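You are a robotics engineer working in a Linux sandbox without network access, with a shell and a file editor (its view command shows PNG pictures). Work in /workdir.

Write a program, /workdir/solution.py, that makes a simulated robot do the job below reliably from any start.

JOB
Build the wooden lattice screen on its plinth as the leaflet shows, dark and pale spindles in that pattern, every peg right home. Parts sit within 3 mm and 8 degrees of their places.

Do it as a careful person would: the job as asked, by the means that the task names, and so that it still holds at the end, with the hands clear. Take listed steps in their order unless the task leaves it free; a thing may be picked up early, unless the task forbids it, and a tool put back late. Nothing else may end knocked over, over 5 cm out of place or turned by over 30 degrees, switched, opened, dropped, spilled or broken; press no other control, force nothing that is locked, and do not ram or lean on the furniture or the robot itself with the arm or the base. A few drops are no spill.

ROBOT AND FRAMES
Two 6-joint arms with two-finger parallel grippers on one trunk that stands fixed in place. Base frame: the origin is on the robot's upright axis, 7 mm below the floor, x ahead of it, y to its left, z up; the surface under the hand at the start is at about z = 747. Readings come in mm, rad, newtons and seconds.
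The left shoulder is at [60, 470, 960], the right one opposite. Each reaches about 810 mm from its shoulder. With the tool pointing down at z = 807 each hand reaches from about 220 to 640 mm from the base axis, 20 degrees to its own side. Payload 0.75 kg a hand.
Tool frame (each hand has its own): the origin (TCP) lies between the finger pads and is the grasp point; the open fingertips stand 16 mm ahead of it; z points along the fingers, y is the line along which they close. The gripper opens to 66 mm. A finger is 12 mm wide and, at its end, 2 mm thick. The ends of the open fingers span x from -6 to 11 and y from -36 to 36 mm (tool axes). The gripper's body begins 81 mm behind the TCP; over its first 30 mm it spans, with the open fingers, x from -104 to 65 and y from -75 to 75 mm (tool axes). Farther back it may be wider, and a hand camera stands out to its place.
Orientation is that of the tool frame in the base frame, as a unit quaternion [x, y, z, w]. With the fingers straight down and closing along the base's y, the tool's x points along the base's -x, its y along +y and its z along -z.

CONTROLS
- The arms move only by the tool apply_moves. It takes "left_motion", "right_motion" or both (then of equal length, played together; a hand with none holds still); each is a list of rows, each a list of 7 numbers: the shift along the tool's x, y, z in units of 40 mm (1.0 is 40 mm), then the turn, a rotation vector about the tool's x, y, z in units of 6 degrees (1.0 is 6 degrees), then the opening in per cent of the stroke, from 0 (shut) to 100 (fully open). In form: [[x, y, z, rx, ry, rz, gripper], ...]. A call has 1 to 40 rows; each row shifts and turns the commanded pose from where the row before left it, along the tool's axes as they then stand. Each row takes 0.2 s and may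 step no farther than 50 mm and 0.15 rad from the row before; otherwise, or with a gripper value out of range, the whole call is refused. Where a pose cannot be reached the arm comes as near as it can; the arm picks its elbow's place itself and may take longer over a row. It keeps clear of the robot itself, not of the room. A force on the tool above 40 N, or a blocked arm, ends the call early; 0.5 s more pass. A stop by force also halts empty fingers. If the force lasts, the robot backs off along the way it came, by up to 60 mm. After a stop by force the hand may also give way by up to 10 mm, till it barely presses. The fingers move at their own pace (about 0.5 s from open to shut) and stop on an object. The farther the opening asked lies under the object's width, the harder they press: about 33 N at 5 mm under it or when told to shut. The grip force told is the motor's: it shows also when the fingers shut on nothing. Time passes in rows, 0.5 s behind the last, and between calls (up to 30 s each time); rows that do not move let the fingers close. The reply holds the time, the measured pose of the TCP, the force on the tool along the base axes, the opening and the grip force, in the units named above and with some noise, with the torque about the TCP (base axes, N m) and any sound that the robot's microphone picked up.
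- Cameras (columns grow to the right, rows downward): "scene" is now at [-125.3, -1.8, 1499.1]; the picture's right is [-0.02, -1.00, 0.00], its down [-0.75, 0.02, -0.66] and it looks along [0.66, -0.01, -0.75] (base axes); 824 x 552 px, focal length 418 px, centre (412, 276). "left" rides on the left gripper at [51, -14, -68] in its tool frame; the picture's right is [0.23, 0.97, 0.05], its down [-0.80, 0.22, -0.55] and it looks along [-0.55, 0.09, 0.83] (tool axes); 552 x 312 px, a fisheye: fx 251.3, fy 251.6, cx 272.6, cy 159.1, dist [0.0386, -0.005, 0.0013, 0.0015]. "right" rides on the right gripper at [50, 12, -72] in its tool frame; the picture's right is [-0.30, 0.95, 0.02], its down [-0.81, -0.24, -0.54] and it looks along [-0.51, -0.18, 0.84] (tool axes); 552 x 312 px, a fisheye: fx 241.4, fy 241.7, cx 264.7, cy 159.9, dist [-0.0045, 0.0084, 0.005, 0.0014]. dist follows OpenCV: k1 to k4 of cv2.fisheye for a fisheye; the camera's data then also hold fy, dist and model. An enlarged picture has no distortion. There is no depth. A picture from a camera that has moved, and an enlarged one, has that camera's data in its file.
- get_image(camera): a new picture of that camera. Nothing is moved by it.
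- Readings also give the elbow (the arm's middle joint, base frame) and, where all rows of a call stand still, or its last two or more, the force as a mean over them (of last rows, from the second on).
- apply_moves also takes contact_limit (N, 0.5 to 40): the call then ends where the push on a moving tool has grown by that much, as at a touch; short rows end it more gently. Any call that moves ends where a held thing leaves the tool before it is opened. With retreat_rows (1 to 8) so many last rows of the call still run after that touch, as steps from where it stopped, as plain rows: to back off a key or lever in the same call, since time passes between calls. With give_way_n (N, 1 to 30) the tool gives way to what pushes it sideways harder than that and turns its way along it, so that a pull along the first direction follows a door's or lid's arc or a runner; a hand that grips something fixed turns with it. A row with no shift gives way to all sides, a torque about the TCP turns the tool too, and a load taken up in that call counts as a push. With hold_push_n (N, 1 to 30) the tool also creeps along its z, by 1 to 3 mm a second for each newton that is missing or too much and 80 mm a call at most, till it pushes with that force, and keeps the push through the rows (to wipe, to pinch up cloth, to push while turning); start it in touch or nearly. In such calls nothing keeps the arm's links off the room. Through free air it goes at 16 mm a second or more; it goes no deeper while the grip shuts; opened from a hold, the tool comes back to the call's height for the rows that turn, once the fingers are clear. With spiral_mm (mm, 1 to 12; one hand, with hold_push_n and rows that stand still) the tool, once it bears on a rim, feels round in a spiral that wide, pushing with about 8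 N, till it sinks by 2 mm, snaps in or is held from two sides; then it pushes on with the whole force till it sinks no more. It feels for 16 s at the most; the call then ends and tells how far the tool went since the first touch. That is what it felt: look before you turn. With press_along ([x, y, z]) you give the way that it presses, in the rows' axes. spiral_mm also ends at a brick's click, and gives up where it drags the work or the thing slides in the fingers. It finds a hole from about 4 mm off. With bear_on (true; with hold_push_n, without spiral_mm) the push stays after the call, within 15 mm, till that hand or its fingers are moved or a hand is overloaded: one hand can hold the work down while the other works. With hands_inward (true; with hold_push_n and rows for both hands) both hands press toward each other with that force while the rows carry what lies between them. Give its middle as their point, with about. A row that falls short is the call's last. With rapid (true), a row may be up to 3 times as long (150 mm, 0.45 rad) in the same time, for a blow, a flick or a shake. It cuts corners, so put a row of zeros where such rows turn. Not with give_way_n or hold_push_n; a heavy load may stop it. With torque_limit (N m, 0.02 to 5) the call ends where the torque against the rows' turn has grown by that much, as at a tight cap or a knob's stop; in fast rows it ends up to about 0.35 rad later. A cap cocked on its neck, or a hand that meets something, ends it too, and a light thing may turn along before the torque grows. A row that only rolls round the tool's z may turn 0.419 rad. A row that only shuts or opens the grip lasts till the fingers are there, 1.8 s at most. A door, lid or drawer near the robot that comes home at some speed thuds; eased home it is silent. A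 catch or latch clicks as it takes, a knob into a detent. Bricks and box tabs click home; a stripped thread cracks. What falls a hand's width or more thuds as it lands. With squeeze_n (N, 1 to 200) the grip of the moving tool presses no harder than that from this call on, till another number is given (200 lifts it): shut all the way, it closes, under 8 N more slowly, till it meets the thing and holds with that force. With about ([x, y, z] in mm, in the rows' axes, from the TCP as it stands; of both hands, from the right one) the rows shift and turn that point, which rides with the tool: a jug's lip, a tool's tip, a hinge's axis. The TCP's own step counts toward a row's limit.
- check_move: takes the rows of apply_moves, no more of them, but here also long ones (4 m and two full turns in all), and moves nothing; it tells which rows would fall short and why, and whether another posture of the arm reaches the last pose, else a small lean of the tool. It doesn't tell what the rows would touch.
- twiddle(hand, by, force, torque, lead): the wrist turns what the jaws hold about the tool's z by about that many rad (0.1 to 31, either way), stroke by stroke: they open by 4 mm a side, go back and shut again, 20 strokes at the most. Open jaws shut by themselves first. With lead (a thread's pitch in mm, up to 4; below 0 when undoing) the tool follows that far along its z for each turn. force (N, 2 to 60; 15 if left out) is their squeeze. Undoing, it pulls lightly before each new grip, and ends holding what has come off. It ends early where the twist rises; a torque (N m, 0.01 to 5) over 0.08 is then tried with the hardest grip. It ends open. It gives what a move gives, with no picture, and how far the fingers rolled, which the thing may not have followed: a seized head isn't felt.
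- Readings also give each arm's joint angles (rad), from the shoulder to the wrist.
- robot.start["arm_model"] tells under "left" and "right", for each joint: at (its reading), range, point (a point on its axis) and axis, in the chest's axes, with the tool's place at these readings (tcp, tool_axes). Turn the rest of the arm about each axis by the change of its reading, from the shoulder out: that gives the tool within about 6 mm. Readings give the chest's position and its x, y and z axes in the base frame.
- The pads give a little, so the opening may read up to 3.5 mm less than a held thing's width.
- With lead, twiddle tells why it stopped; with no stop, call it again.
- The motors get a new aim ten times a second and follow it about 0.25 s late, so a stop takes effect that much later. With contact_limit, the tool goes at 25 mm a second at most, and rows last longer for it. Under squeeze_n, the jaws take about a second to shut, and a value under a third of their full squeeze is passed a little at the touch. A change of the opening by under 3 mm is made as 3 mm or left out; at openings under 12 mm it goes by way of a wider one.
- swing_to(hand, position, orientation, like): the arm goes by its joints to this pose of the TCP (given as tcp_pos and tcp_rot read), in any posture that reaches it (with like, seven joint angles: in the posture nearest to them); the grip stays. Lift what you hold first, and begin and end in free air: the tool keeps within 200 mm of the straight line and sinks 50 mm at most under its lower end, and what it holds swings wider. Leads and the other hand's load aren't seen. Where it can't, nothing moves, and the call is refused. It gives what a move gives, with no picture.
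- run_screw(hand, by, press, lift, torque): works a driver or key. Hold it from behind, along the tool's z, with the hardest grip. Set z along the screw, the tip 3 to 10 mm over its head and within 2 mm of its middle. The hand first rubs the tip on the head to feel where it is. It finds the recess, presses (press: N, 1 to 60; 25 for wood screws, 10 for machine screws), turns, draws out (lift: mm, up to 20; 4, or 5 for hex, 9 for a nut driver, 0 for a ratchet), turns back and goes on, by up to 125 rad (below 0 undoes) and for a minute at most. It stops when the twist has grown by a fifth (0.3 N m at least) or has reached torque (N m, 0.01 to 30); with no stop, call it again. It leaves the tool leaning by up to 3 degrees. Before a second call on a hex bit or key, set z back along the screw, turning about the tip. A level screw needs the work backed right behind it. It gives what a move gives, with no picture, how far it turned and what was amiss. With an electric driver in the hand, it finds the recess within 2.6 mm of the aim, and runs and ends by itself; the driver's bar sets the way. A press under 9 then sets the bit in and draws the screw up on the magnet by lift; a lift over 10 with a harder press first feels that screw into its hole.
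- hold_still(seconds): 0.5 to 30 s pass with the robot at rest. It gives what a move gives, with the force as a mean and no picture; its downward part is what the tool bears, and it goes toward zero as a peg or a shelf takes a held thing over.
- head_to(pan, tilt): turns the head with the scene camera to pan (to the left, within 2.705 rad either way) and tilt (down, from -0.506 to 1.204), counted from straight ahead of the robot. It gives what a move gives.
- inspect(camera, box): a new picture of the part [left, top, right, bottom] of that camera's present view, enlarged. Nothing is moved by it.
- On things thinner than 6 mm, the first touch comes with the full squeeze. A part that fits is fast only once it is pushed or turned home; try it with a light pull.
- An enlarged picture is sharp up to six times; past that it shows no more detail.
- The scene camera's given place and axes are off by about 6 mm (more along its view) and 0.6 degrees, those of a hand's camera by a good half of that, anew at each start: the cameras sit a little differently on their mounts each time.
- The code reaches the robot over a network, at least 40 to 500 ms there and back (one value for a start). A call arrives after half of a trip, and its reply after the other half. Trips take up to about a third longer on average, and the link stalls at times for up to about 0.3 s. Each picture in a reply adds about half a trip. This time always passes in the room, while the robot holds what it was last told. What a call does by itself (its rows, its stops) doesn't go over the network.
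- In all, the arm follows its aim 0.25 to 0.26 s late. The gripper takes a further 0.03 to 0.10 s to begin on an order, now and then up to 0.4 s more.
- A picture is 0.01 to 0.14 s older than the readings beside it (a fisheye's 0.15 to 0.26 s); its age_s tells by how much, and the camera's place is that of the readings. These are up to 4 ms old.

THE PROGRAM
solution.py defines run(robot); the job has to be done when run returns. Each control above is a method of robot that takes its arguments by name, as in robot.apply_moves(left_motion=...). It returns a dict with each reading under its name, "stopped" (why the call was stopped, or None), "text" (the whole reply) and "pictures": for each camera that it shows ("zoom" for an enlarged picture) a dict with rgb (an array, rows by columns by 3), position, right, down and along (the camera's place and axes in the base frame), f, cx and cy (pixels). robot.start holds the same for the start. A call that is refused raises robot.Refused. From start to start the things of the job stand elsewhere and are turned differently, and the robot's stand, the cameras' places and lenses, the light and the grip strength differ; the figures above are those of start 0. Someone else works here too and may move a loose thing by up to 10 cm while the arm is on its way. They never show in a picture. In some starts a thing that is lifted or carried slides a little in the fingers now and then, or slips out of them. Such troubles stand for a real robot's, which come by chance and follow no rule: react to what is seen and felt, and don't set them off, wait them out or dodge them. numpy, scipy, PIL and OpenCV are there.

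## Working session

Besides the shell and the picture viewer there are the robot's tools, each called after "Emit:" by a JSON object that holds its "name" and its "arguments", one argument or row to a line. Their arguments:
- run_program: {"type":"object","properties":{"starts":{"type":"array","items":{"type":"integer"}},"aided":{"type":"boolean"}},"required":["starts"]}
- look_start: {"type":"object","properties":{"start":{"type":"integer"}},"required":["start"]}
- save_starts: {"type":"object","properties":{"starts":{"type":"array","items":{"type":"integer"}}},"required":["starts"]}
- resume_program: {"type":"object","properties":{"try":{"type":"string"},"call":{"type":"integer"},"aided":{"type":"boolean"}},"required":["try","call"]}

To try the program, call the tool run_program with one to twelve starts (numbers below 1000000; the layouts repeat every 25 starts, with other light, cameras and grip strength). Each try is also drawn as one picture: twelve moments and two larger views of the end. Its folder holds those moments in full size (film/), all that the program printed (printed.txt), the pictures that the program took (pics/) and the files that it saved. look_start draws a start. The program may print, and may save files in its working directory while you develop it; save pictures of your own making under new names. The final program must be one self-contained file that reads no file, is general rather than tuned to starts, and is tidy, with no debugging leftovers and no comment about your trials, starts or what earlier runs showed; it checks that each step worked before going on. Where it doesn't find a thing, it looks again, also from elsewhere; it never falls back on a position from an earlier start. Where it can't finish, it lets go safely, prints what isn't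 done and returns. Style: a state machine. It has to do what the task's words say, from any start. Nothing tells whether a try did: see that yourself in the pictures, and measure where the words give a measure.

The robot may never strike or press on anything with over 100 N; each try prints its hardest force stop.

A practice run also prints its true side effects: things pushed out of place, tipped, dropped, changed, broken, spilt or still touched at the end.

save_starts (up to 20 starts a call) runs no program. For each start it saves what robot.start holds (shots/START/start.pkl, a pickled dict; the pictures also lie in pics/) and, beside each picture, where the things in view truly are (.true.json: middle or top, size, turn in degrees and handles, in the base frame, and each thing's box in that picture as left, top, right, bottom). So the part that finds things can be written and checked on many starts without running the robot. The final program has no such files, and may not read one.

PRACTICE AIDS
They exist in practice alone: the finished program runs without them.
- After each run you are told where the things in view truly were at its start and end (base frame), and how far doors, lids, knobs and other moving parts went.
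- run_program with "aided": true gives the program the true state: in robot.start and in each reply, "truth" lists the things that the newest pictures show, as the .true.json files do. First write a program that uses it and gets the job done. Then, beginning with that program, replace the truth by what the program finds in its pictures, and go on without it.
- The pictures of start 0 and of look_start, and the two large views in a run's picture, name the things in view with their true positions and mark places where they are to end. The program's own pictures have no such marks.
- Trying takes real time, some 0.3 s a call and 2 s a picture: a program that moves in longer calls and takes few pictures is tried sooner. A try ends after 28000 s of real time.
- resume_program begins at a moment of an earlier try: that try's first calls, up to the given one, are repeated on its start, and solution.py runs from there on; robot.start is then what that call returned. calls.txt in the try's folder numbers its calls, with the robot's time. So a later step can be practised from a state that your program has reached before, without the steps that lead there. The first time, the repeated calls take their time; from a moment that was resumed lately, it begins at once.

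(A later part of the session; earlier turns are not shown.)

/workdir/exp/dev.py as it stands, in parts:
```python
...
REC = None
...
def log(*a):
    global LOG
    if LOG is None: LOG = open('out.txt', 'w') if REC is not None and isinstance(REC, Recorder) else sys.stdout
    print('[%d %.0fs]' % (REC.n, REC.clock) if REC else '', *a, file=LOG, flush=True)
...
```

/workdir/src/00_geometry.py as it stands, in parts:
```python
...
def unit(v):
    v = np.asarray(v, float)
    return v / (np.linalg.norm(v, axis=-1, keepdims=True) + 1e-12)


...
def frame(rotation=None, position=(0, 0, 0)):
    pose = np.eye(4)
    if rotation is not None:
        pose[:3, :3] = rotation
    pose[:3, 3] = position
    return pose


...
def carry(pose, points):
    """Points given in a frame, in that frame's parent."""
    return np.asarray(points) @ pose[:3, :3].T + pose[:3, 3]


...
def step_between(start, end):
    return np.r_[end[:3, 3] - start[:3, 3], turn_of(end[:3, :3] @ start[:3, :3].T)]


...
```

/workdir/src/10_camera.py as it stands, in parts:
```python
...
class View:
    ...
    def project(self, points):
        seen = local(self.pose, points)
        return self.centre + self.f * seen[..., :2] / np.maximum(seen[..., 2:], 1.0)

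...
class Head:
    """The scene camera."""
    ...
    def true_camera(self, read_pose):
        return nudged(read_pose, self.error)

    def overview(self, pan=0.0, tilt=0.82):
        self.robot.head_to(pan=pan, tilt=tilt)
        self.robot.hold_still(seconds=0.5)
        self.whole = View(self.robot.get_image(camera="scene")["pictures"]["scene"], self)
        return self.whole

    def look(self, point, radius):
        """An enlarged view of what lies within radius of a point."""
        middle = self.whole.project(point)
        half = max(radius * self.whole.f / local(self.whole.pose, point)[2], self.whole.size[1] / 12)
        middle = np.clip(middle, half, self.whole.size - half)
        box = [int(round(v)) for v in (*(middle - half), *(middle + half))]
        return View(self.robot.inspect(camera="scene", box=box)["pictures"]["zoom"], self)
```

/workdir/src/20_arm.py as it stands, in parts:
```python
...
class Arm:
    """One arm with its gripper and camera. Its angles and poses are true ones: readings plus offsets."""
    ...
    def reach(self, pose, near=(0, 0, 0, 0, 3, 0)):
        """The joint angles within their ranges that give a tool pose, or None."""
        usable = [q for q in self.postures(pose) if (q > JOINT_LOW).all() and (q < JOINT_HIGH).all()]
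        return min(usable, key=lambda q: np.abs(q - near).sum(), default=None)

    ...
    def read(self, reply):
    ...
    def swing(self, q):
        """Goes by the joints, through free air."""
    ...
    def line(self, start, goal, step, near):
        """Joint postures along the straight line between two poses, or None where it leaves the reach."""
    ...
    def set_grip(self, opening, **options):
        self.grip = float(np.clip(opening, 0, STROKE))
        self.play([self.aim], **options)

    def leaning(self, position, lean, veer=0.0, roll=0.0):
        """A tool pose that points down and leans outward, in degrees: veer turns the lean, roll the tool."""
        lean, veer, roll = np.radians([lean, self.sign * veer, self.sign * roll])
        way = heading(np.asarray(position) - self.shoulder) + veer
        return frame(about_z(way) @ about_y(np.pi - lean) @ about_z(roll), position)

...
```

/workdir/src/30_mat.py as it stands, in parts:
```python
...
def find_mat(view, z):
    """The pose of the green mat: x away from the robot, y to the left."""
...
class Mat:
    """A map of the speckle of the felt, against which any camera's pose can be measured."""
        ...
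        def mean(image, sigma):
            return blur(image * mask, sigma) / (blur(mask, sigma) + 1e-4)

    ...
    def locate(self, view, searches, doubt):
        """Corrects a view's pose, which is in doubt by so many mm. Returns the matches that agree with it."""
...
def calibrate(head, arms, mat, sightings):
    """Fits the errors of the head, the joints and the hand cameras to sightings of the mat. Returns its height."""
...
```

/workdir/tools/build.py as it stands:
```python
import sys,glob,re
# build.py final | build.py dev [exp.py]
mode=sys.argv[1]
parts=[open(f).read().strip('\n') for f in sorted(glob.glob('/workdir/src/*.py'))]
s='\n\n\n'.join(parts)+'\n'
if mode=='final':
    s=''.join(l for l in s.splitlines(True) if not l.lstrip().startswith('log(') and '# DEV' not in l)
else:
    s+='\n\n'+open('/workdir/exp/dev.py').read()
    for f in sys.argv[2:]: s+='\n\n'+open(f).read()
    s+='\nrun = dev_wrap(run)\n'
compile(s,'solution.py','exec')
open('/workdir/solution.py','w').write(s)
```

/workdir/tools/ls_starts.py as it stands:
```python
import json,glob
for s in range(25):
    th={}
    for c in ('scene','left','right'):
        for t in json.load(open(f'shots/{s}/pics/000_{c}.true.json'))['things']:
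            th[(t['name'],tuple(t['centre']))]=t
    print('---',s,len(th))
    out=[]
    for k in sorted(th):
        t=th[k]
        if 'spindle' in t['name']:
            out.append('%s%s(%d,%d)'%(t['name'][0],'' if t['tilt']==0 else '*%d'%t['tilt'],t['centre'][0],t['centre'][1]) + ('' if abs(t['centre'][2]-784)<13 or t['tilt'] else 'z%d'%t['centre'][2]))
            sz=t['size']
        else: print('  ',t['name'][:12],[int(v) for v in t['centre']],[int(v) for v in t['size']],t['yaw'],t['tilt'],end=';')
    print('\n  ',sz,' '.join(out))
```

View /workdir/start0/pics/000_scene.png

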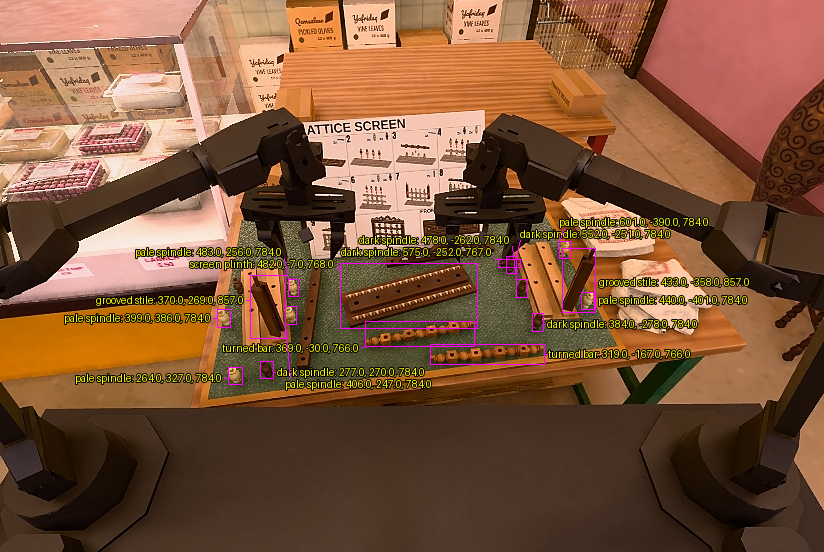

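```bash
cd /workdir && python3 tools/ls_starts.py | head -150; ls runs; ls runs/008_start0 runs/008_start0/pics | head -80; df -h /workdir
```

```text
--- 0 16
   grooved stil [370, 269, 857] [23, 23, 189] -106.0 0;   grooved stil [433, -358, 857] [23, 23, 189] 70.0 0;   screen plint [482, -7, 768] [302, 94, 23] -71.0 0;   turned bar [319, -167, 766] [234, 19, 19] 95.0 0;   turned bar [369, -30, 766] [234, 19, 19] -79.0 0;
   [20.0, 20.0, 55.0] d(277,270) d(384,-278) d(478,-262) d(552,-251) d*90(575,-252) p(264,327) p(399,386) p(406,247) p(440,-401) p(483,256) p(601,-390)
--- 1 16
   grooved stil [326, -353, 846] [24, 24, 197] -102.0 0;   grooved stil [646, 281, 846] [24, 24, 197] -100.0 0;   screen plint [514, -31, 754] [315, 98, 24] -110.0 0;   turned bar [333, -1, 752] [244, 20, 20] 77.0 0;   turned bar [375, -27, 752] [244, 20, 20] 71.0 0;
   [21.0, 21.0, 57.0] d(299,-302)z770 d(406,-433)z770 d*29(408,-271) d(440,232)z770 d*72(490,-295) p(293,-384)z770 p*61(342,-263) p*90(467,309) p(501,252) p(518,334)z770 p(674,213)z770
--- 2 16
   grooved stil [340, -452, 854] [24, 24, 200] 117.0 0;   grooved stil [404, 206, 854] [24, 24, 200] 71.0 0;   screen plint [476, -135, 760] [320, 100, 24] -92.0 0;   turned bar [300, -224, 758] [248, 20, 20] -98.0 0;   turned bar [348, -120, 758] [248, 20, 20] -78.0 0;
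   [21.0, 21.0, 58.0] d(291,140) d*90(308,-343) d(368,-506) d(409,-433) d(423,-349) p(253,-431) p(383,273) p(437,-541) p(446,132) p(497,231) p(569,179)
--- 3 16
   grooved stil [377, -433, 849] [24, 24, 197] -90.0 0;   grooved stil [506, 193, 849] [24, 24, 197] 155.0 0;   screen plint [542, -109, 757] [314, 98, 24] -97.0 0;   turned bar [376, -59, 755] [243, 20, 20] 83.0 0;   turned bar [441, -57, 755] [243, 20, 20] 65.0 0;
   [21.0, 21.0, 57.0] d(325,-312) d(421,-335) d(441,258) d(495,-349) d(519,-403) p(285,-355) p(463,-504) p(510,293) p*71(543,137) p(563,327) p(629,144)
--- 4 16
   grooved stil [584, -270, 839] [22, 22, 185] 83.0 0;   grooved stil [592, 378, 839] [22, 22, 185] 111.0 0;   screen plint [522, 20, 752] [296, 92, 22] 72.0 0;   turned bar [319, 31, 750] [229, 18, 18] 85.0 0;   turned bar [404, 5, 750] [229, 18, 18] 83.0 0;
   [19.0, 19.0, 54.0] d(305,317)z768 d(370,-255)z768 d(435,-219)z768 d(450,-304) d(525,-229)z768 p(350,354)z768 p(401,-386)z768 p(434,426)z768 p*69(481,274) p(527,317) p*90(568,-388)
--- 5 16
   grooved stil [420, -358, 862] [24, 24, 198] -16.0 0;   grooved stil [525, 384, 862] [24, 24, 198] -78.0 0;   screen plint [491, 23, 769] [316, 99, 24] -76.0 0;   turned bar [314, 5, 767] [245, 20, 20] 94.0 0;   turned bar [364, -14, 767] [245, 20, 20] 91.0 0;
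   [21.0, 21.0, 57.0] d*90(287,277) d(427,-251) d*90(539,-230) d(556,-331) d*90(604,-187) p*90(341,405) p(380,327) p(401,413) p(438,-409) p*95(487,-290) p(520,285)
--- 6 16
   grooved stil [360, 297, 855] [23, 23, 191] 108.0 0;   grooved stil [480, -313, 855] [23, 23, 191] -74.0 0;   screen plint [512, 55, 765] [306, 96, 23] -89.0 0;   turned bar [318, -75, 763] [237, 19, 19] -67.0 0;   turned bar [372, 62, 763] [237, 19, 19] 106.0 0;
   [20.0, 20.0, 55.0] d(311,297) d(379,-291) d(524,-217) d*82(584,-184) d(594,-225) p*90(318,405) p*90(384,415) p(400,-344) p(471,389) p(487,340) p(587,-371)
--- 7 16
   grooved stil [561, -307, 844] [23, 23, 195] 155.0 0;   grooved stil [634, 293, 844] [23, 23, 195] 26.0 0;   screen plint [485, -23, 752] [312, 98, 23] -110.0 0;   turned bar [328, -45, 750] [242, 20, 20] -89.0 0;   turned bar [382, 4, 750] [242, 20, 20] 84.0 0;
   [20.0, 20.0, 57.0] d*57(383,-252) d(421,-416)z768 d(434,270) d*44(469,-320) d(551,268) p(324,334)z768 p(368,-415)z768 p(425,-303) p(480,401)z768 p(492,269) p*90(536,-420)
--- 8 16
   grooved stil [396, 317, 852] [24, 24, 200] 77.0 0;   grooved stil [481, -301, 852] [24, 24, 200] 139.0 0;   screen plint [559, 45, 758] [319, 100, 24] -97.0 0;   turned bar [338, 36, 756] [247, 20, 20] -74.0 0;   turned bar [415, 8, 756] [247, 20, 20] -70.0 0;
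   [21.0, 21.0, 58.0] d(432,-269) d(480,-215) d(523,-369) d(559,-285) d*90(617,434) p(372,341) p(382,-298) p(441,442) p(475,372) p(535,373) p(589,-343)
--- 9 16
   grooved stil [335, -421, 857] [23, 23, 195] -180.0 0;   grooved stil [387, 217, 857] [23, 23, 195] 75.0 0;   screen plint [515, -140, 765] [311, 97, 23] -101.0 0;   turned bar [265, -72, 763] [241, 19, 19] -99.0 0;   turned bar [371, -44, 763] [241, 19, 19] -128.0 0;
   [20.0, 20.0, 56.0] d(395,161) d(413,-535) d(456,-419) d(472,-370) d(526,-457) p(337,-518) p*90(338,179) p(448,285) p(459,152) p*90(487,293) p(550,-485)
--- 10 16
   grooved stil [346, 345, 845] [23, 23, 191] 49.0 0;   grooved stil [523, -305, 845] [23, 23, 191] 84.0 0;   screen plint [532, 62, 755] [305, 95, 23] -83.0 0;   turned bar [326, 54, 753] [237, 19, 19] -90.0 0;   turned bar [407, 50, 753] [237, 19, 19] 98.0 0;
   [20.0, 20.0, 55.0] d(426,-254)z771 d*90(499,404) d(538,-264) d*90(538,447) d(613,-221) p(264,351)z771 p(421,400) p*90(449,459) p(475,327) p(496,-338)z771 p(662,-320)z771
--- 11 16
   grooved stil [531, -330, 849] [23, 23, 189] 15.0 0;   grooved stil [576, 361, 849] [23, 23, 189] 39.0 0;   screen plint [563, 17, 760] [302, 95, 23] -79.0 0;   turned bar [388, -74, 758] [234, 19, 19] 88.0 0;   turned bar [453, -41, 758] [234, 19, 19] 85.0 0;
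   [20.0, 20.0, 55.0] d*64(411,238) d*50(543,-244) d(578,-245) d(590,-361) d(607,-321) p(395,364) p(424,418) p(448,305) p(494,-375) p(545,278) p(710,-369)
--- 12 16
   grooved stil [331, -510, 856] [23, 23, 189] 59.0 0;   grooved stil [646, 109, 856] [23, 23, 189] -109.0 0;   screen plint [473, -196, 768] [302, 94, 23] -108.0 0;   turned bar [246, -318, 766] [234, 19, 19] 81.0 0;   turned bar [381, -211, 766] [234, 19, 19] -106.0 0;
   [20.0, 20.0, 55.0] d*90(429,-477) d(451,123) d(460,-536) d(470,-486) d(505,-522) p(313,-560) p(374,183) p*90(476,-597) p(504,105) p(511,202) p*90(592,126)
--- 13 16
   grooved stil [384, -377, 856] [24, 24, 200] -86.0 0;   grooved stil [403, 259, 856] [24, 24, 200] -119.0 0;   screen plint [496, -4, 762] [319, 100, 24] -82.0 0;   turned bar [334, -68, 760] [247, 20, 20] 90.0 0;   turned bar [393, -13, 760] [247, 20, 20] 91.0 0;
   [21.0, 21.0, 58.0] d(450,-431) d(454,-276) d(583,-363) d(595,334) d(601,281) p(456,359) p(464,-371) p(548,-341) p(550,304) p(585,-415) p(612,238)
--- 14 16
   grooved stil [335, -338, 855] [22, 22, 186] 7.0 0;   grooved stil [448, 258, 855] [22, 22, 186] -55.0 0;   screen plint [499, -32, 768] [297, 93, 22] -93.0 0;   turned bar [267, -110, 766] [230, 19, 19] -98.0 0;   turned bar [341, -66, 766] [230, 19, 19] -103.0 0;
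   [19.0, 19.0, 54.0] d(308,-300) d(354,-417) d*90(408,-330) d*90(443,-296) d(451,212) p(277,-403) p*93(395,-284) p*90(464,359) p(481,345) p(573,220) p(587,268)
--- 15 16
   grooved stil [354, -359, 856] [23, 23, 190] -109.0 0;   grooved stil [565, 282, 856] [23, 23, 190] -98.0 0;   screen plint [458, -45, 766] [304, 95, 23] -105.0 0;   turned bar [303, -48, 764] [236, 19, 19] 79.0 0;   turned bar [360, -63, 764] [236, 19, 19] 73.0 0;
   [20.0, 20.0, 55.0] d(322,-323) d(357,289) d(418,-428) d(493,-429) d(505,-302) p*90(342,361) p(387,-292) p(403,393) p(426,251) p*74(495,199) p(550,-370)
--- 16 16
   grooved stil [371, 289, 862] [24, 24, 198] 13.0 0;   grooved stil [585, -253, 862] [24, 24, 198] 147.0 0;   screen plint [540, 21, 769] [317, 99, 24] -79.0 0;   turned bar [299, 4, 767] [245, 20, 20] 104.0 0;   turned bar [363, 57, 767] [245, 20, 20] 90.0 0;
   [21.0, 21.0, 57.0] d(387,-268) d(445,-228) d(448,-292) d(506,-259) d*90(558,426) p(261,329) p(296,-303) p(387,418) p(444,350) p(476,-352) p*90(493,413)
--- 17 16
   grooved stil [421, 386, 846] [23, 23, 192] -146.0 0;   grooved stil [649, -253, 846] [23, 23, 192] 66.0 0;   screen plint [566, 109, 756] [307, 96, 23] -70.0 0;   turned bar [376, 54, 754] [238, 19, 19] -81.0 0;   turned bar [431, 72, 754] [238, 19, 19] 95.0 0;
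   [20.0, 20.0, 56.0] d(473,-174) d(505,-245) d(526,-198) d*90(587,-164) d(616,425) p(376,-225) p(458,502) p*90(475,430) p(503,530)z762 p(557,-269) p(563,406)
--- 18 16
   grooved stil [298, 371, 855] [24, 24, 199] 112.0 0;   grooved stil [315, -231, 855] [24, 24, 199] -88.0 0;   screen plint [422, 95, 762] [317, 99, 24] -73.0 0;   turned bar [253, 83, 760] [246, 20, 20] -86.0 0;   turned bar [308, 102, 760] [246, 20, 20] -81.0 0;
   [21.0, 21.0, 57.0] d(272,-226) d(353,-322) d(391,-262) d(452,-215) d*90(457,488) p(232,445) p(287,-336) p(337,397) p(343,516) p*59(351,323) p(360,-204)
--- 19 16
   grooved stil [288, -425, 852] [24, 24, 196] -110.0 0;   grooved stil [302, 198, 852] [24, 24, 196] 94.0 0;   screen plint [403, -109, 760] [313, 98, 24] -96.0 0;   turned bar [231, -70, 758] [243, 20, 20] 95.0 0;   turned bar [283, -102, 758] [243, 20, 20] 88.0 0;
   [21.0, 21.0, 57.0] d(236,208) d(297,-265) d(351,-355) d*90(414,-339) d(439,196) p(270,255) p(353,-417) p(368,125) p(369,-445) p(435,118) p(452,-414)
--- 20 16
   grooved stil [487, -455, 855] [23, 23, 192] 104.0 0;   grooved stil [637, 124, 855] [23, 23, 192] 33.0 0;   screen plint [487, -200, 765] [306, 96, 23] -95.0 0;   turned bar [293, -133, 763] [237, 19, 19] 76.0 0;   turned bar [354, -171, 763] [237, 19, 19] 69.0 0;
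   [20.0, 20.0, 55.0] d(290,-443) d(338,-593) d(358,-491) d(413,-475) d*90(478,137) p(256,-493) p(399,203) p(431,-569) p*61(508,39) p(519,213) p*90(597,28)
--- 21 16
   grooved stil [393, 242, 854] [23, 23, 195] -29.0 0;   grooved stil [411, -375, 854] [23, 23, 195] -78.0 0;   screen plint [485, -10, 762] [312, 98, 23] -102.0 0;   turned bar [275, -268, 760] [242, 20, 20] -91.0 0;   turned bar [314, -11, 760] [242, 20, 20] -89.0 0;
   [20.0, 20.0, 57.0] d(341,285) d(487,-359) d(531,-320) d*90(556,-401) d(595,-309) p(402,406) p(427,-424) p(483,-416) p(511,329) p(525,278) p(559,245)
--- 22 16
   grooved stil [363, -373, 853] [23, 23, 191] -87.0 0;   grooved stil [525, 302, 853] [23, 23, 191] -89.0 0;   screen plint [470, -12, 764] [305, 95, 23] 97.0 0;   turned bar [275, -33, 762] [236, 19, 19] 91.0 0;   turned bar [336, -54, 762] [236, 19, 19] 85.0 0;
   [20.0, 20.0, 55.0] d(294,242) d(336,-293) d*45(422,-273) d(439,-369) d*90(547,-322) p(250,306) p(342,356) p(381,-456) p(390,213) p(457,-407) p(475,213)
--- 23 16
   grooved stil [308, 306, 853] [24, 24, 198] -166.0 0;   grooved stil [451, -302, 853] [24, 24, 198] -85.0 0;   screen plint [458, 39, 760] [316, 99, 24] -63.0 0;   turned bar [327, 18, 758] [245, 20, 20] 110.0 0;   turned bar [373, 6, 758] [245, 20, 20] 105.0 0;
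   [21.0, 21.0, 57.0] d(338,280) d(465,-213) d(544,-331) d(576,-190) d(589,-290) p(429,406) p(443,331) p(451,-380) p*90(474,-298) p(502,342) p(552,319)
--- 24 16
   grooved stil [456, -355, 859] [24, 24, 198] -101.0 0;   grooved stil [553, 378, 859] [24, 24, 198] -76.0 0;   screen plint [519, 10, 766] [316, 99, 24] -81.0 0;   turned bar [339, -4, 764] [245, 20, 20] 97.0 0;   turned bar [432, -4, 764] [245, 20, 20] 98.0 0;
   [21.0, 21.0, 57.0] d(293,251) d(434,-248) d*90(494,-348) d(565,-316) d*90(633,-233) p(263,338) p(308,330) p(397,252) p(404,-378) p(485,336) p(640,-375)
003_start0
004_start0
005_start0
005_start12
005_start3
005_start5
006_start0
006_start3
006_start5
007_start0
008_start0
008_start12
runs/008_start0:
calls.txt
film
film.png
out.txt
pics
printed.txt
rec.pkl
solution.py

runs/008_start0/pics:
000_left.json
000_left.png
000_right.json
000_right.png
000_scene.json
000_scene.png
008_scene.json
008_scene.png
009_zoom.json
009_zoom.png
010_zoom.json
010_zoom.png
011_zoom.json
011_zoom.png
012_zoom.json
012_zoom.png
013_zoom.json
013_zoom.png
014_zoom.json
014_zoom.png
017_zoom.json
017_zoom.png
021_zoom.json
021_zoom.png
025_zoom.json
025_zoom.png
029_zoom.json
029_zoom.png
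032_zoom.json
032_zoom.png
036_zoom.json
036_zoom.png
040_zoom.json
040_zoom.png
043_zoom.json
043_zoom.png
049_zoom.json
049_zoom.png
053_zoom.json
053_zoom.png
057_zoom.json
057_zoom.png
060_zoom.json
060_zoom.png
064_zoom.json
064_zoom.png
068_zoom.json
068_zoom.png
071_zoom.json
071_zoom.png
075_zoom.json
075_zoom.png
078_zoom.json
078_zoom.png
080_scene.json
080_scene.png
Filesystem      Size  Used Avail Use% Mounted on
/dev/vda        252G  1.7G   80G   3% /
```

```bash
cd /workdir && python3 -c "
import cv2,numpy as np
ims=[cv2.imread(f'runs/008_start0/pics/{k:03d}_zoom.png') for k in (10,12,14,9,11,13)]
print([i.shape for i in ims])
g=np.vstack([np.hstack(ims[:3]),np.hstack(ims[3:])])
cv2.imwrite('tmp/a.png',cv2.resize(g,None,fx=0.8,fy=0.8,interpolation=cv2.INTER_AREA))
"
```

```text
[(552, 824, 3), (552, 824, 3), (552, 824, 3), (552, 824, 3), (552, 824, 3), (552, 824, 3)]
```

View /workdir/tmp/a.png

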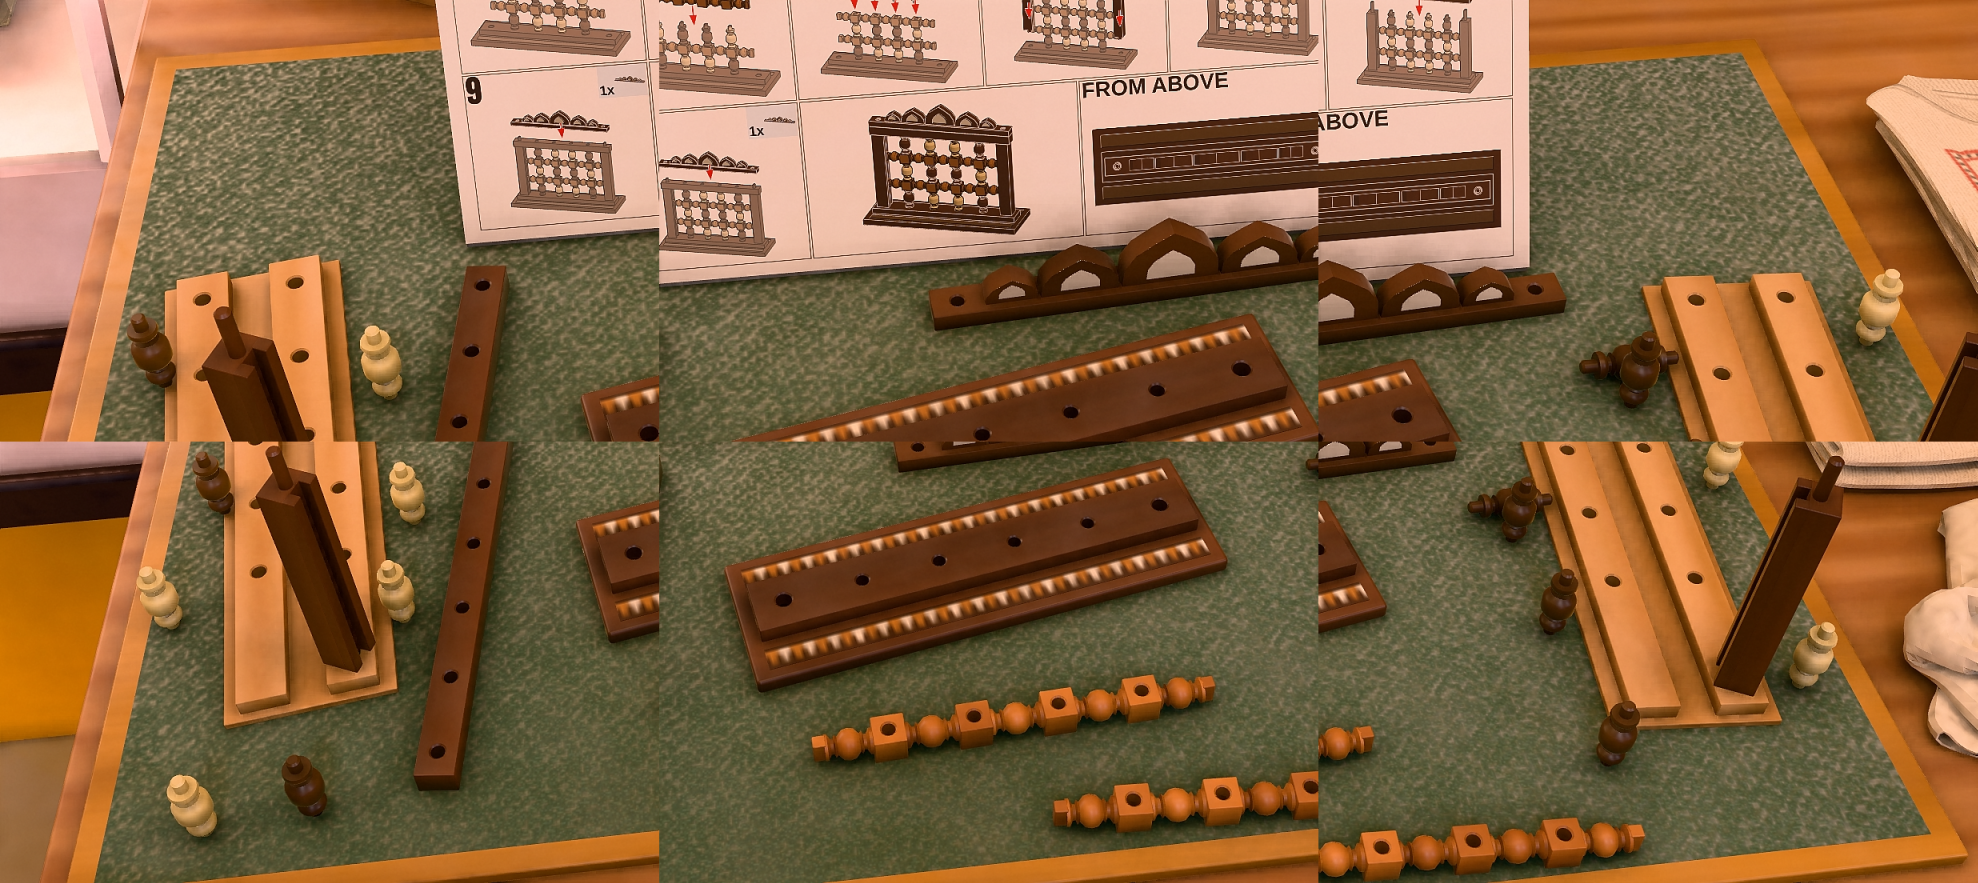

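View /workdir/runs/008_start0/pics/078_zoom.png

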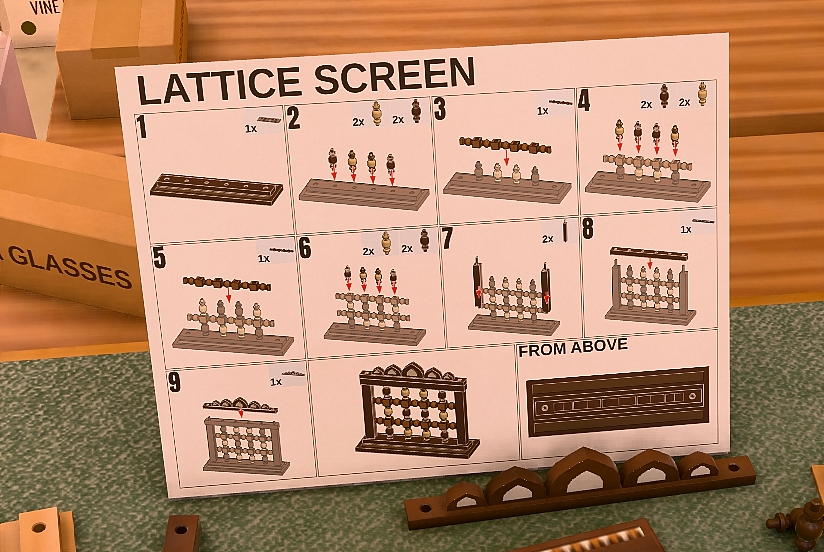

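```bash
cd /workdir && cat >> exp/dev.py <<'EOF'
class _P(pickle.Pickler):
    def persistent_id(s, o):
        if isinstance(o, Recorder): return 'robot'
        if isinstance(o, type) and globals().get(o.__name__) is o and o.__module__ == __name__: return 'class:' + o.__name__
class _U(pickle.Unpickler):
    def persistent_load(s, k): return REC if k == 'robot' else globals()[k[6:]]
def save_state(obj, name=None):
    with open(name or 'state_%d.pkl' % REC.n, 'wb') as f: _P(f).dump(obj)
def load_state(path):
    with open(path, 'rb') as f: return _U(f).load()
EOF
cat > exp/e_cal.py <<'EOF'
# (along, across, height, lean, veer, roll)
SURVEY = [(-150, 330, 245, -15, 0, 0), (-20, 300, 245, 10, 60, 110), (-170, 200, 245, 0, 0, -70), (-60, 100, 120, 10, 0, 50),
          (-170, 60, 90, 5, 0, -40), (-60, 30, 110, 25, 0, 140), (-160, 20, 150, 30, 30, 20), (-130, 90, 110, -15, -40, -40)]
def easy(a,p,lean,veer=0,roll=0,pull=10):
    for k in range(30):
        q=a.reach(a.leaning(p,lean,veer,roll))
        if q is not None: return q
        lean+=3; veer*=.9; p=p+pull*unit((a.shoulder-p)*[1,1,0])
def setup(robot):
    head=Head(robot); arms=[Arm(robot,'left'),Arm(robot,'right')]
    for a in arms:
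        a.swing(easy(a,np.r_[a.pose[:2,3],1110],10)); a.swing(a.rest)
    pose=find_mat(head.overview(),750.)
    mosaic=[head.look(carry(pose,[u,v,0]),130) for v in (300,0,-300) for u in (-130,110)]
    mat=Mat(pose,mosaic); S=[]
    for a in arms:
        for u,v,h,lean,veer,roll in SURVEY:
            q=easy(a,carry(pose,[u,-a.sign*v,h]),lean,veer,roll)
            a.swing(q); a.read(robot.hold_still(seconds=0.5)); view=a.look(); m=mat.locate(view,(45,6,3),30)
            log(a.side,q,None if m is None else len(m[0]))
            if m is not None: S.append((view,*m))
        a.swing(easy(a,carry(pose,[-150,-a.sign*200,300]),15)); a.swing(a.rest)
    z=calibrate(head,arms,mat,S)
    for v in mosaic+[head.whole]: v.pose=head.true_camera(v.read_pose)
    mat=Mat(find_mat(head.whole,z),mosaic)
    log('z',z,'head',head.error[:3],head.error[3:]*57.3)
    for a in arms: log(a.offsets*57.3,a.mount_error[:3],a.mount_error[3:]*57.3)
    D=[]
    for v,_,_ in S:
        p0=v.pose; m=mat.locate(v,(3,3),30); D.append(step_between(p0,v.pose)*[1,1,1,57.3,57.3,57.3])
    log('resid',np.sqrt((np.array(D)**2).mean(0)),np.median(np.abs(D),0))
    return head,arms,mat,mosaic,[s[0] for s in S]
EOF
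cat > exp/e2.py <<'EOF'
def run(robot):
    head,arms,mat,mosaic,S=setup(robot)
    save_state((head,arms,mat)); log('saved')
    V={}
    z=mat.z
    for name,p in dict(pl1=(450,90,z+15),pl2=(482,-7,z+15),pl3=(515,-100,z+15),bar1=(360,20,z+10),bar2=(380,-80,z+10),sp=(270,300,z+28),st_top=(370,269,z+170),st_bot=(370,269,z+50),st2_top=(433,-358,z+170),st2_bot=(433,-358,z+50),
                       rail1=(330,200,z+10),rail2=(420,200,z+10),rail3=(510,200,z+10),cr1=(590,-30,z+20),cr2=(600,-140,z+20)).items():
        V[name]=head.look(np.array(p),10)
    L,R=arms
    eye=head.whole.eye
    for a in arms:
        p=np.array([330,-a.sign*60,1130.]); d=unit(p-eye)
        for name,grip in (('side',66),('front',66),('front20',20),('side2',20)):
            zt=unit(np.cross(d,[1,0,0.])); zt=zt*np.sign(zt[1])*a.sign
            zt=unit(zt+0.3*np.cross(d,zt)*np.sign(np.cross(d,zt)[0])*-1)
            if name.startswith('side'):
                y=d*(1 if name=='side' else -1); x=np.cross(y,zt)
            else: x=-d; y=np.cross(zt,x)
            q=a.reach(frame(np.c_[x,y,zt],p))
            log(a.side,name,q)
            if q is None: continue
            a.swing(q); a.set_grip(grip); a.read(robot.hold_still(seconds=0.5))
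            v=head.look(carry(a.pose,[0,0,-90]),150); v.tool=a.pose; v.op=a.opening; V[a.side+name]=v
            v=head.look(carry(a.pose,[0,0,-20]),10); v.tool=a.pose; v.op=a.opening; V[a.side+name+'z']=v
            if name.startswith('front'):
                v=a.look(); v.tool=a.pose; V[a.side+name+'h']=v
        a.set_grip(66); a.swing(a.rest)
    save_state(V,'views.pkl')
EOF
python3 tools/build.py dev exp/e_cal.py exp/e2.py
```

```text
(no output)
```

Emit:
{"name": "run_program", "arguments": {
  "starts": [0],
  "aided": true
}}

```text
start 0: the program ran to its end; ended at 128 s after 128 calls; force stops 0; side effects: none; picture: runs/009_start0/film.png
truly, at the start (base frame, mm): screen plinth middle [482.0, -7.0, 768.0], turned -71.0 degrees; grooved stile middle [370.0, 269.0, 857.0], turned -106.0 degrees; grooved stile middle [433.0, -358.0, 857.0], turned 70.0 degrees; dark spindle middle [384.0, -278.0, 784.0], turned 18.0 degrees; pale spindle middle [264.0, 327.0, 784.0], turned -90.0 degrees; pale spindle middle [399.0, 386.0, 784.0], turned -135.0 degrees; dark spindle middle [575.0, -252.0, 767.0], turned 9.0 degrees; turned bar middle [319.0, -167.0, 766.0], turned 95.0 degrees; pale spindle middle [440.0, -401.0, 784.0], turned -112.0 degrees; dark spindle middle [277.0, 270.0, 784.0], turned 31.0 degrees; dark spindle middle [478.0, -262.0, 784.0], turned -96.0 degrees; pale spindle middle [483.0, 256.0, 784.0], turned 171.0 degrees; turned bar middle [369.0, -30.0, 766.0], turned -79.0 degrees; dark spindle middle [552.0, -251.0, 784.0], turned -52.0 degrees; pale spindle middle [406.0, 247.0, 784.0], turned -174.0 degrees; pale spindle middle [601.0, -390.0, 784.0], turned 99.0 degrees
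truly, at the end (base frame, mm): screen plinth middle [482.0, -7.0, 768.0], turned -71.0 degrees; grooved stile middle [370.0, 269.0, 857.0], turned -106.0 degrees; grooved stile middle [433.0, -358.0, 857.0], turned 70.0 degrees; dark spindle middle [384.0, -278.0, 784.0], turned 18.0 degrees; pale spindle middle [264.0, 327.0, 784.0], turned -90.0 degrees; pale spindle middle [399.0, 386.0, 784.0], turned -135.0 degrees; dark spindle middle [575.0, -252.0, 767.0], turned 9.0 degrees; turned bar middle [319.0, -167.0, 766.0], turned 95.0 degrees; pale spindle middle [440.0, -401.0, 784.0], turned -112.0 degrees; dark spindle middle [277.0, 270.0, 784.0], turned 31.0 degrees; dark spindle middle [478.0, -262.0, 784.0], turned -96.0 degrees; pale spindle middle [483.0, 256.0, 784.0], turned 171.0 degrees; turned bar middle [369.0, -30.0, 766.0], turned -79.0 degrees; dark spindle middle [552.0, -251.0, 784.0], turned -52.0 degrees; pale spindle middle [406.0, 247.0, 784.0], turned -174.0 degrees; pale spindle middle [601.0, -390.0, 784.0], turned 99.0 degrees
```

```bash
cd /workdir && cat runs/009_start0/out.txt | tail -22; cat > tools/lib.py <<'EOF'
# exec this: gives all of src + dev in the caller's globals
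import glob
for _f in sorted(glob.glob('/workdir/src/*.py'))+['/workdir/exp/dev.py']:
    exec(compile(open(_f).read(),_f,'exec'),globals())
def save(img,name='a'): cv2.imwrite('/workdir/tmp/%s.png'%name,np.ascontiguousarray(img[...,::-1]) if img.ndim==3 else img)
def tile(ims,cols,scale=1):
    h=max(i.shape[0] for i in ims); w=max(i.shape[1] for i in ims)
    ims=[np.dstack([i]*3) if i.ndim==2 else i for i in ims]
    ims=[np.pad(i,((0,h-i.shape[0]),(0,w-i.shape[1]),(0,0))) for i in ims]
    ims+= [ims[0]*0]*(-len(ims)%cols)
    g=np.vstack([np.hstack(ims[k:k+cols]) for k in range(0,len(ims),cols)])
    return g if scale==1 else cv2.resize(g,None,fx=scale,fy=scale,interpolation=cv2.INTER_AREA)
def gamma(im,g=0.6): return (255*(im/255.)**g).astype(np.uint8)
def rectify(v,origin,ex,ey,xr,yr,res,grid=10,g=0.7):
    xs=np.arange(xr[0],xr[1],res); ys=np.arange(yr[0],yr[1],res)
    P=origin+xs[None,:,None]*ex+ys[:,None,None]*ey
    im=gamma(cv2.remap(v.rgb,v.project(P).astype(np.float32),None,cv2.INTER_CUBIC),g).copy()
    o=im.copy()
    for x in np.arange(np.ceil(xr[0]/grid)*grid,xr[1],grid):
        c=int(round((x-xr[0])/res)); cv2.line(o,(c,0),(c,len(ys)),(0,255,255) if x else (255,0,0),1)
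    for y in np.arange(np.ceil(yr[0]/grid)*grid,yr[1],grid):
        c=int(round((y-yr[0])/res)); cv2.line(o,(0,c),(len(xs),c),(0,255,255) if y else (255,0,0),1)
    im=cv2.addWeighted(im,.7,o,.3,0)
    st=grid*(1 if grid/res>=28 else 2)
    for x in np.arange(np.ceil(xr[0]/st)*st,xr[1],st): cv2.putText(im,'%d'%x,(int((x-xr[0])/res)+1,10),0,.35,(255,255,0))
    for y in np.arange(np.ceil(yr[0]/st)*st,yr[1],st): cv2.putText(im,'%d'%y,(0,int((y-yr[0])/res)-1),0,.35,(255,255,0))
    return im
EOF
cat > tools/b1.py <<'EOF'
exec(open('/workdir/tools/lib.py').read())
V=load_state('/workdir/runs/009_start0/views.pkl')
print(list(V))
ims=[]
for k,v in V.items():
    if k.endswith(('side','side2','front','front20')):
        T=v.tool
        e=T[:3,0] if 'side' in k else T[:3,1]
        im=rectify(v,T[:3,3],T[:3,2],e,(-240,40),(-130,130),0.45,20,0.5); cv2.putText(im,k,(30,30),0,.6,(255,0,0)); ims.append(im)
save(tile(ims[:6],3))
EOF
python3 tools/b1.py
```

```text
[42 48s] right [ 0.33  0.27  1.46  0.    1.68 -0.  ] 32
[45 51s] right [0.28 0.51 1.07 0.16 1.49 0.81] 42
[48 55s] right [ 0.66  0.19  1.55 -0.    1.41 -1.22] 8
[51 59s] right [0.71 0.68 1.19 0.   1.1  0.87] 65
[54 62s] right [ 0.9   0.58  1.47 -0.    1.   -0.7 ] 20
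[57 67s] right [0.81 0.69 1.27 0.   0.75 2.44] 40
[60 72s] right [ 0.83  0.44  1.6   0.46  0.73 -0.57] 31
[63 75s] right [ 0.74  0.8   1.02  0.15  1.54 -0.08] 23
[65 79s] z 755.1046649857421 head [-3.87 -5.82  8.87] [-0.25 -0.71  1.27]
[65 79s] [ 0.67  0.32 -0.7  -3.04  1.66  3.23] [ 2.71 -2.19 -1.08] [-0.3   0.32 -0.  ]
[65 79s] [ 1.6   0.53 -0.65 -3.21 -1.31  0.83] [ 2.64 -2.67 -1.67] [ 0.32 -0.44  0.  ]
[65 79s] resid [0.83 1.27 1.23 0.15 0.23 0.17] [0.56 0.56 0.34 0.09 0.16 0.06]
[65 79s] saved
[80 79s] left side [ 0.64  0.09  1.64  1.21  1.11 -0.8 ]
[85 90s] left front [0.64 0.09 1.64 1.21 1.11 0.77]
[91 94s] left front20 [0.64 0.09 1.64 1.21 1.11 0.77]
[97 98s] left side2 [0.64 0.09 1.64 1.21 1.11 2.34]
[104 107s] right side [0.64 0.09 1.66 1.25 1.1  2.3 ]
[109 112s] right front [0.64 0.09 1.66 1.25 1.1  0.73]
[115 116s] right front20 [0.64 0.09 1.66 1.25 1.1  0.73]
[121 120s] right side2 [ 0.64  0.09  1.66  1.25  1.1  -0.84]
[128 128s] real 203 s, cpu 10 s
['pl1', 'pl2', 'pl3', 'bar1', 'bar2', 'sp', 'st_top', 'st_bot', 'st2_top', 'st2_bot', 'rail1', 'rail2', 'rail3', 'cr1', 'cr2', 'leftside', 'leftsidez', 'leftfront', 'leftfrontz', 'leftfronth', 'leftfront20', 'leftfront20z', 'leftfront20h', 'leftside2', 'leftside2z', 'rightside', 'rightsidez', 'rightfront', 'rightfrontz', 'rightfronth', 'rightfront20', 'rightfront20z', 'rightfront20h', 'rightside2', 'rightside2z']
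```

View /workdir/tmp/a.png

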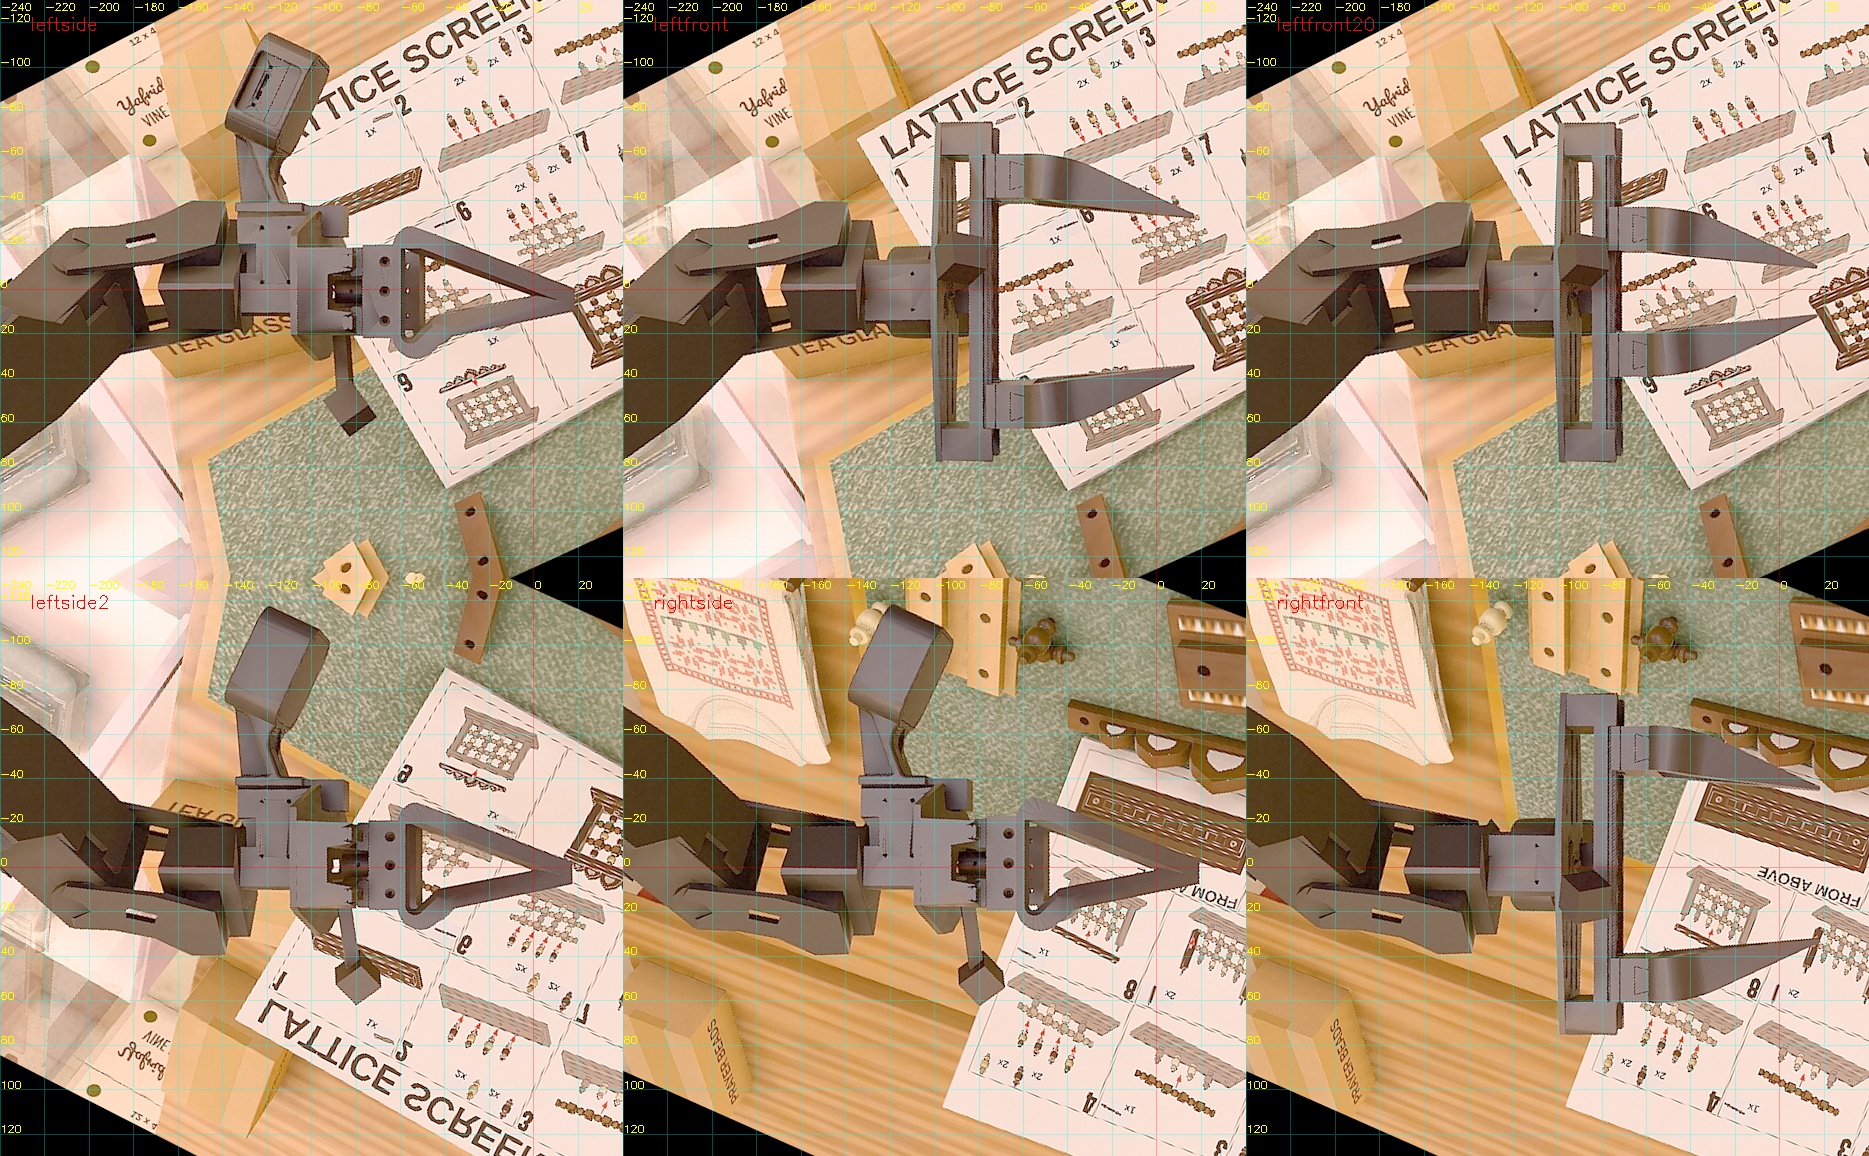

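```bash
cd /workdir && cat > tools/b1.py <<'EOF'
exec(open('/workdir/tools/lib.py').read())
V=load_state('/workdir/runs/009_start0/views.pkl')
ims=[]
for k in ('leftside2z','leftfront20z','rightside2z','rightfront20z'):
        v=V[k];T=v.tool
        e=T[:3,0] if 'side' in k else T[:3,1]
        im=rectify(v,T[:3,3],T[:3,2],e,(-60,25),(-40,40),0.2,10,0.5); cv2.putText(im,k+' %.1f'%v.op,(30,30),0,.6,(255,0,0)); ims.append(im)
for k in ('leftfronth','leftfront20h','rightfronth','rightfront20h'):
    v=V[k]; im=gamma(v.rgb).copy()
    for s in (-1,1):
        for x in (-3.5,8.5):
            cv2.circle(im,tuple(v.project(carry(v.tool,[x,s*v.opening/2,16])).astype(int)),3,(255,0,0),-1)
    ims.append(cv2.resize(im,(425,425)))
save(tile(ims,4))
save(tile([gamma(V[k].rgb,.7) for k in ('pl1','bar1','sp','st_top','st2_top','st2_bot')],3,0.8),'b')
EOF
python3 tools/b1.py
```

```text
(no output)
```

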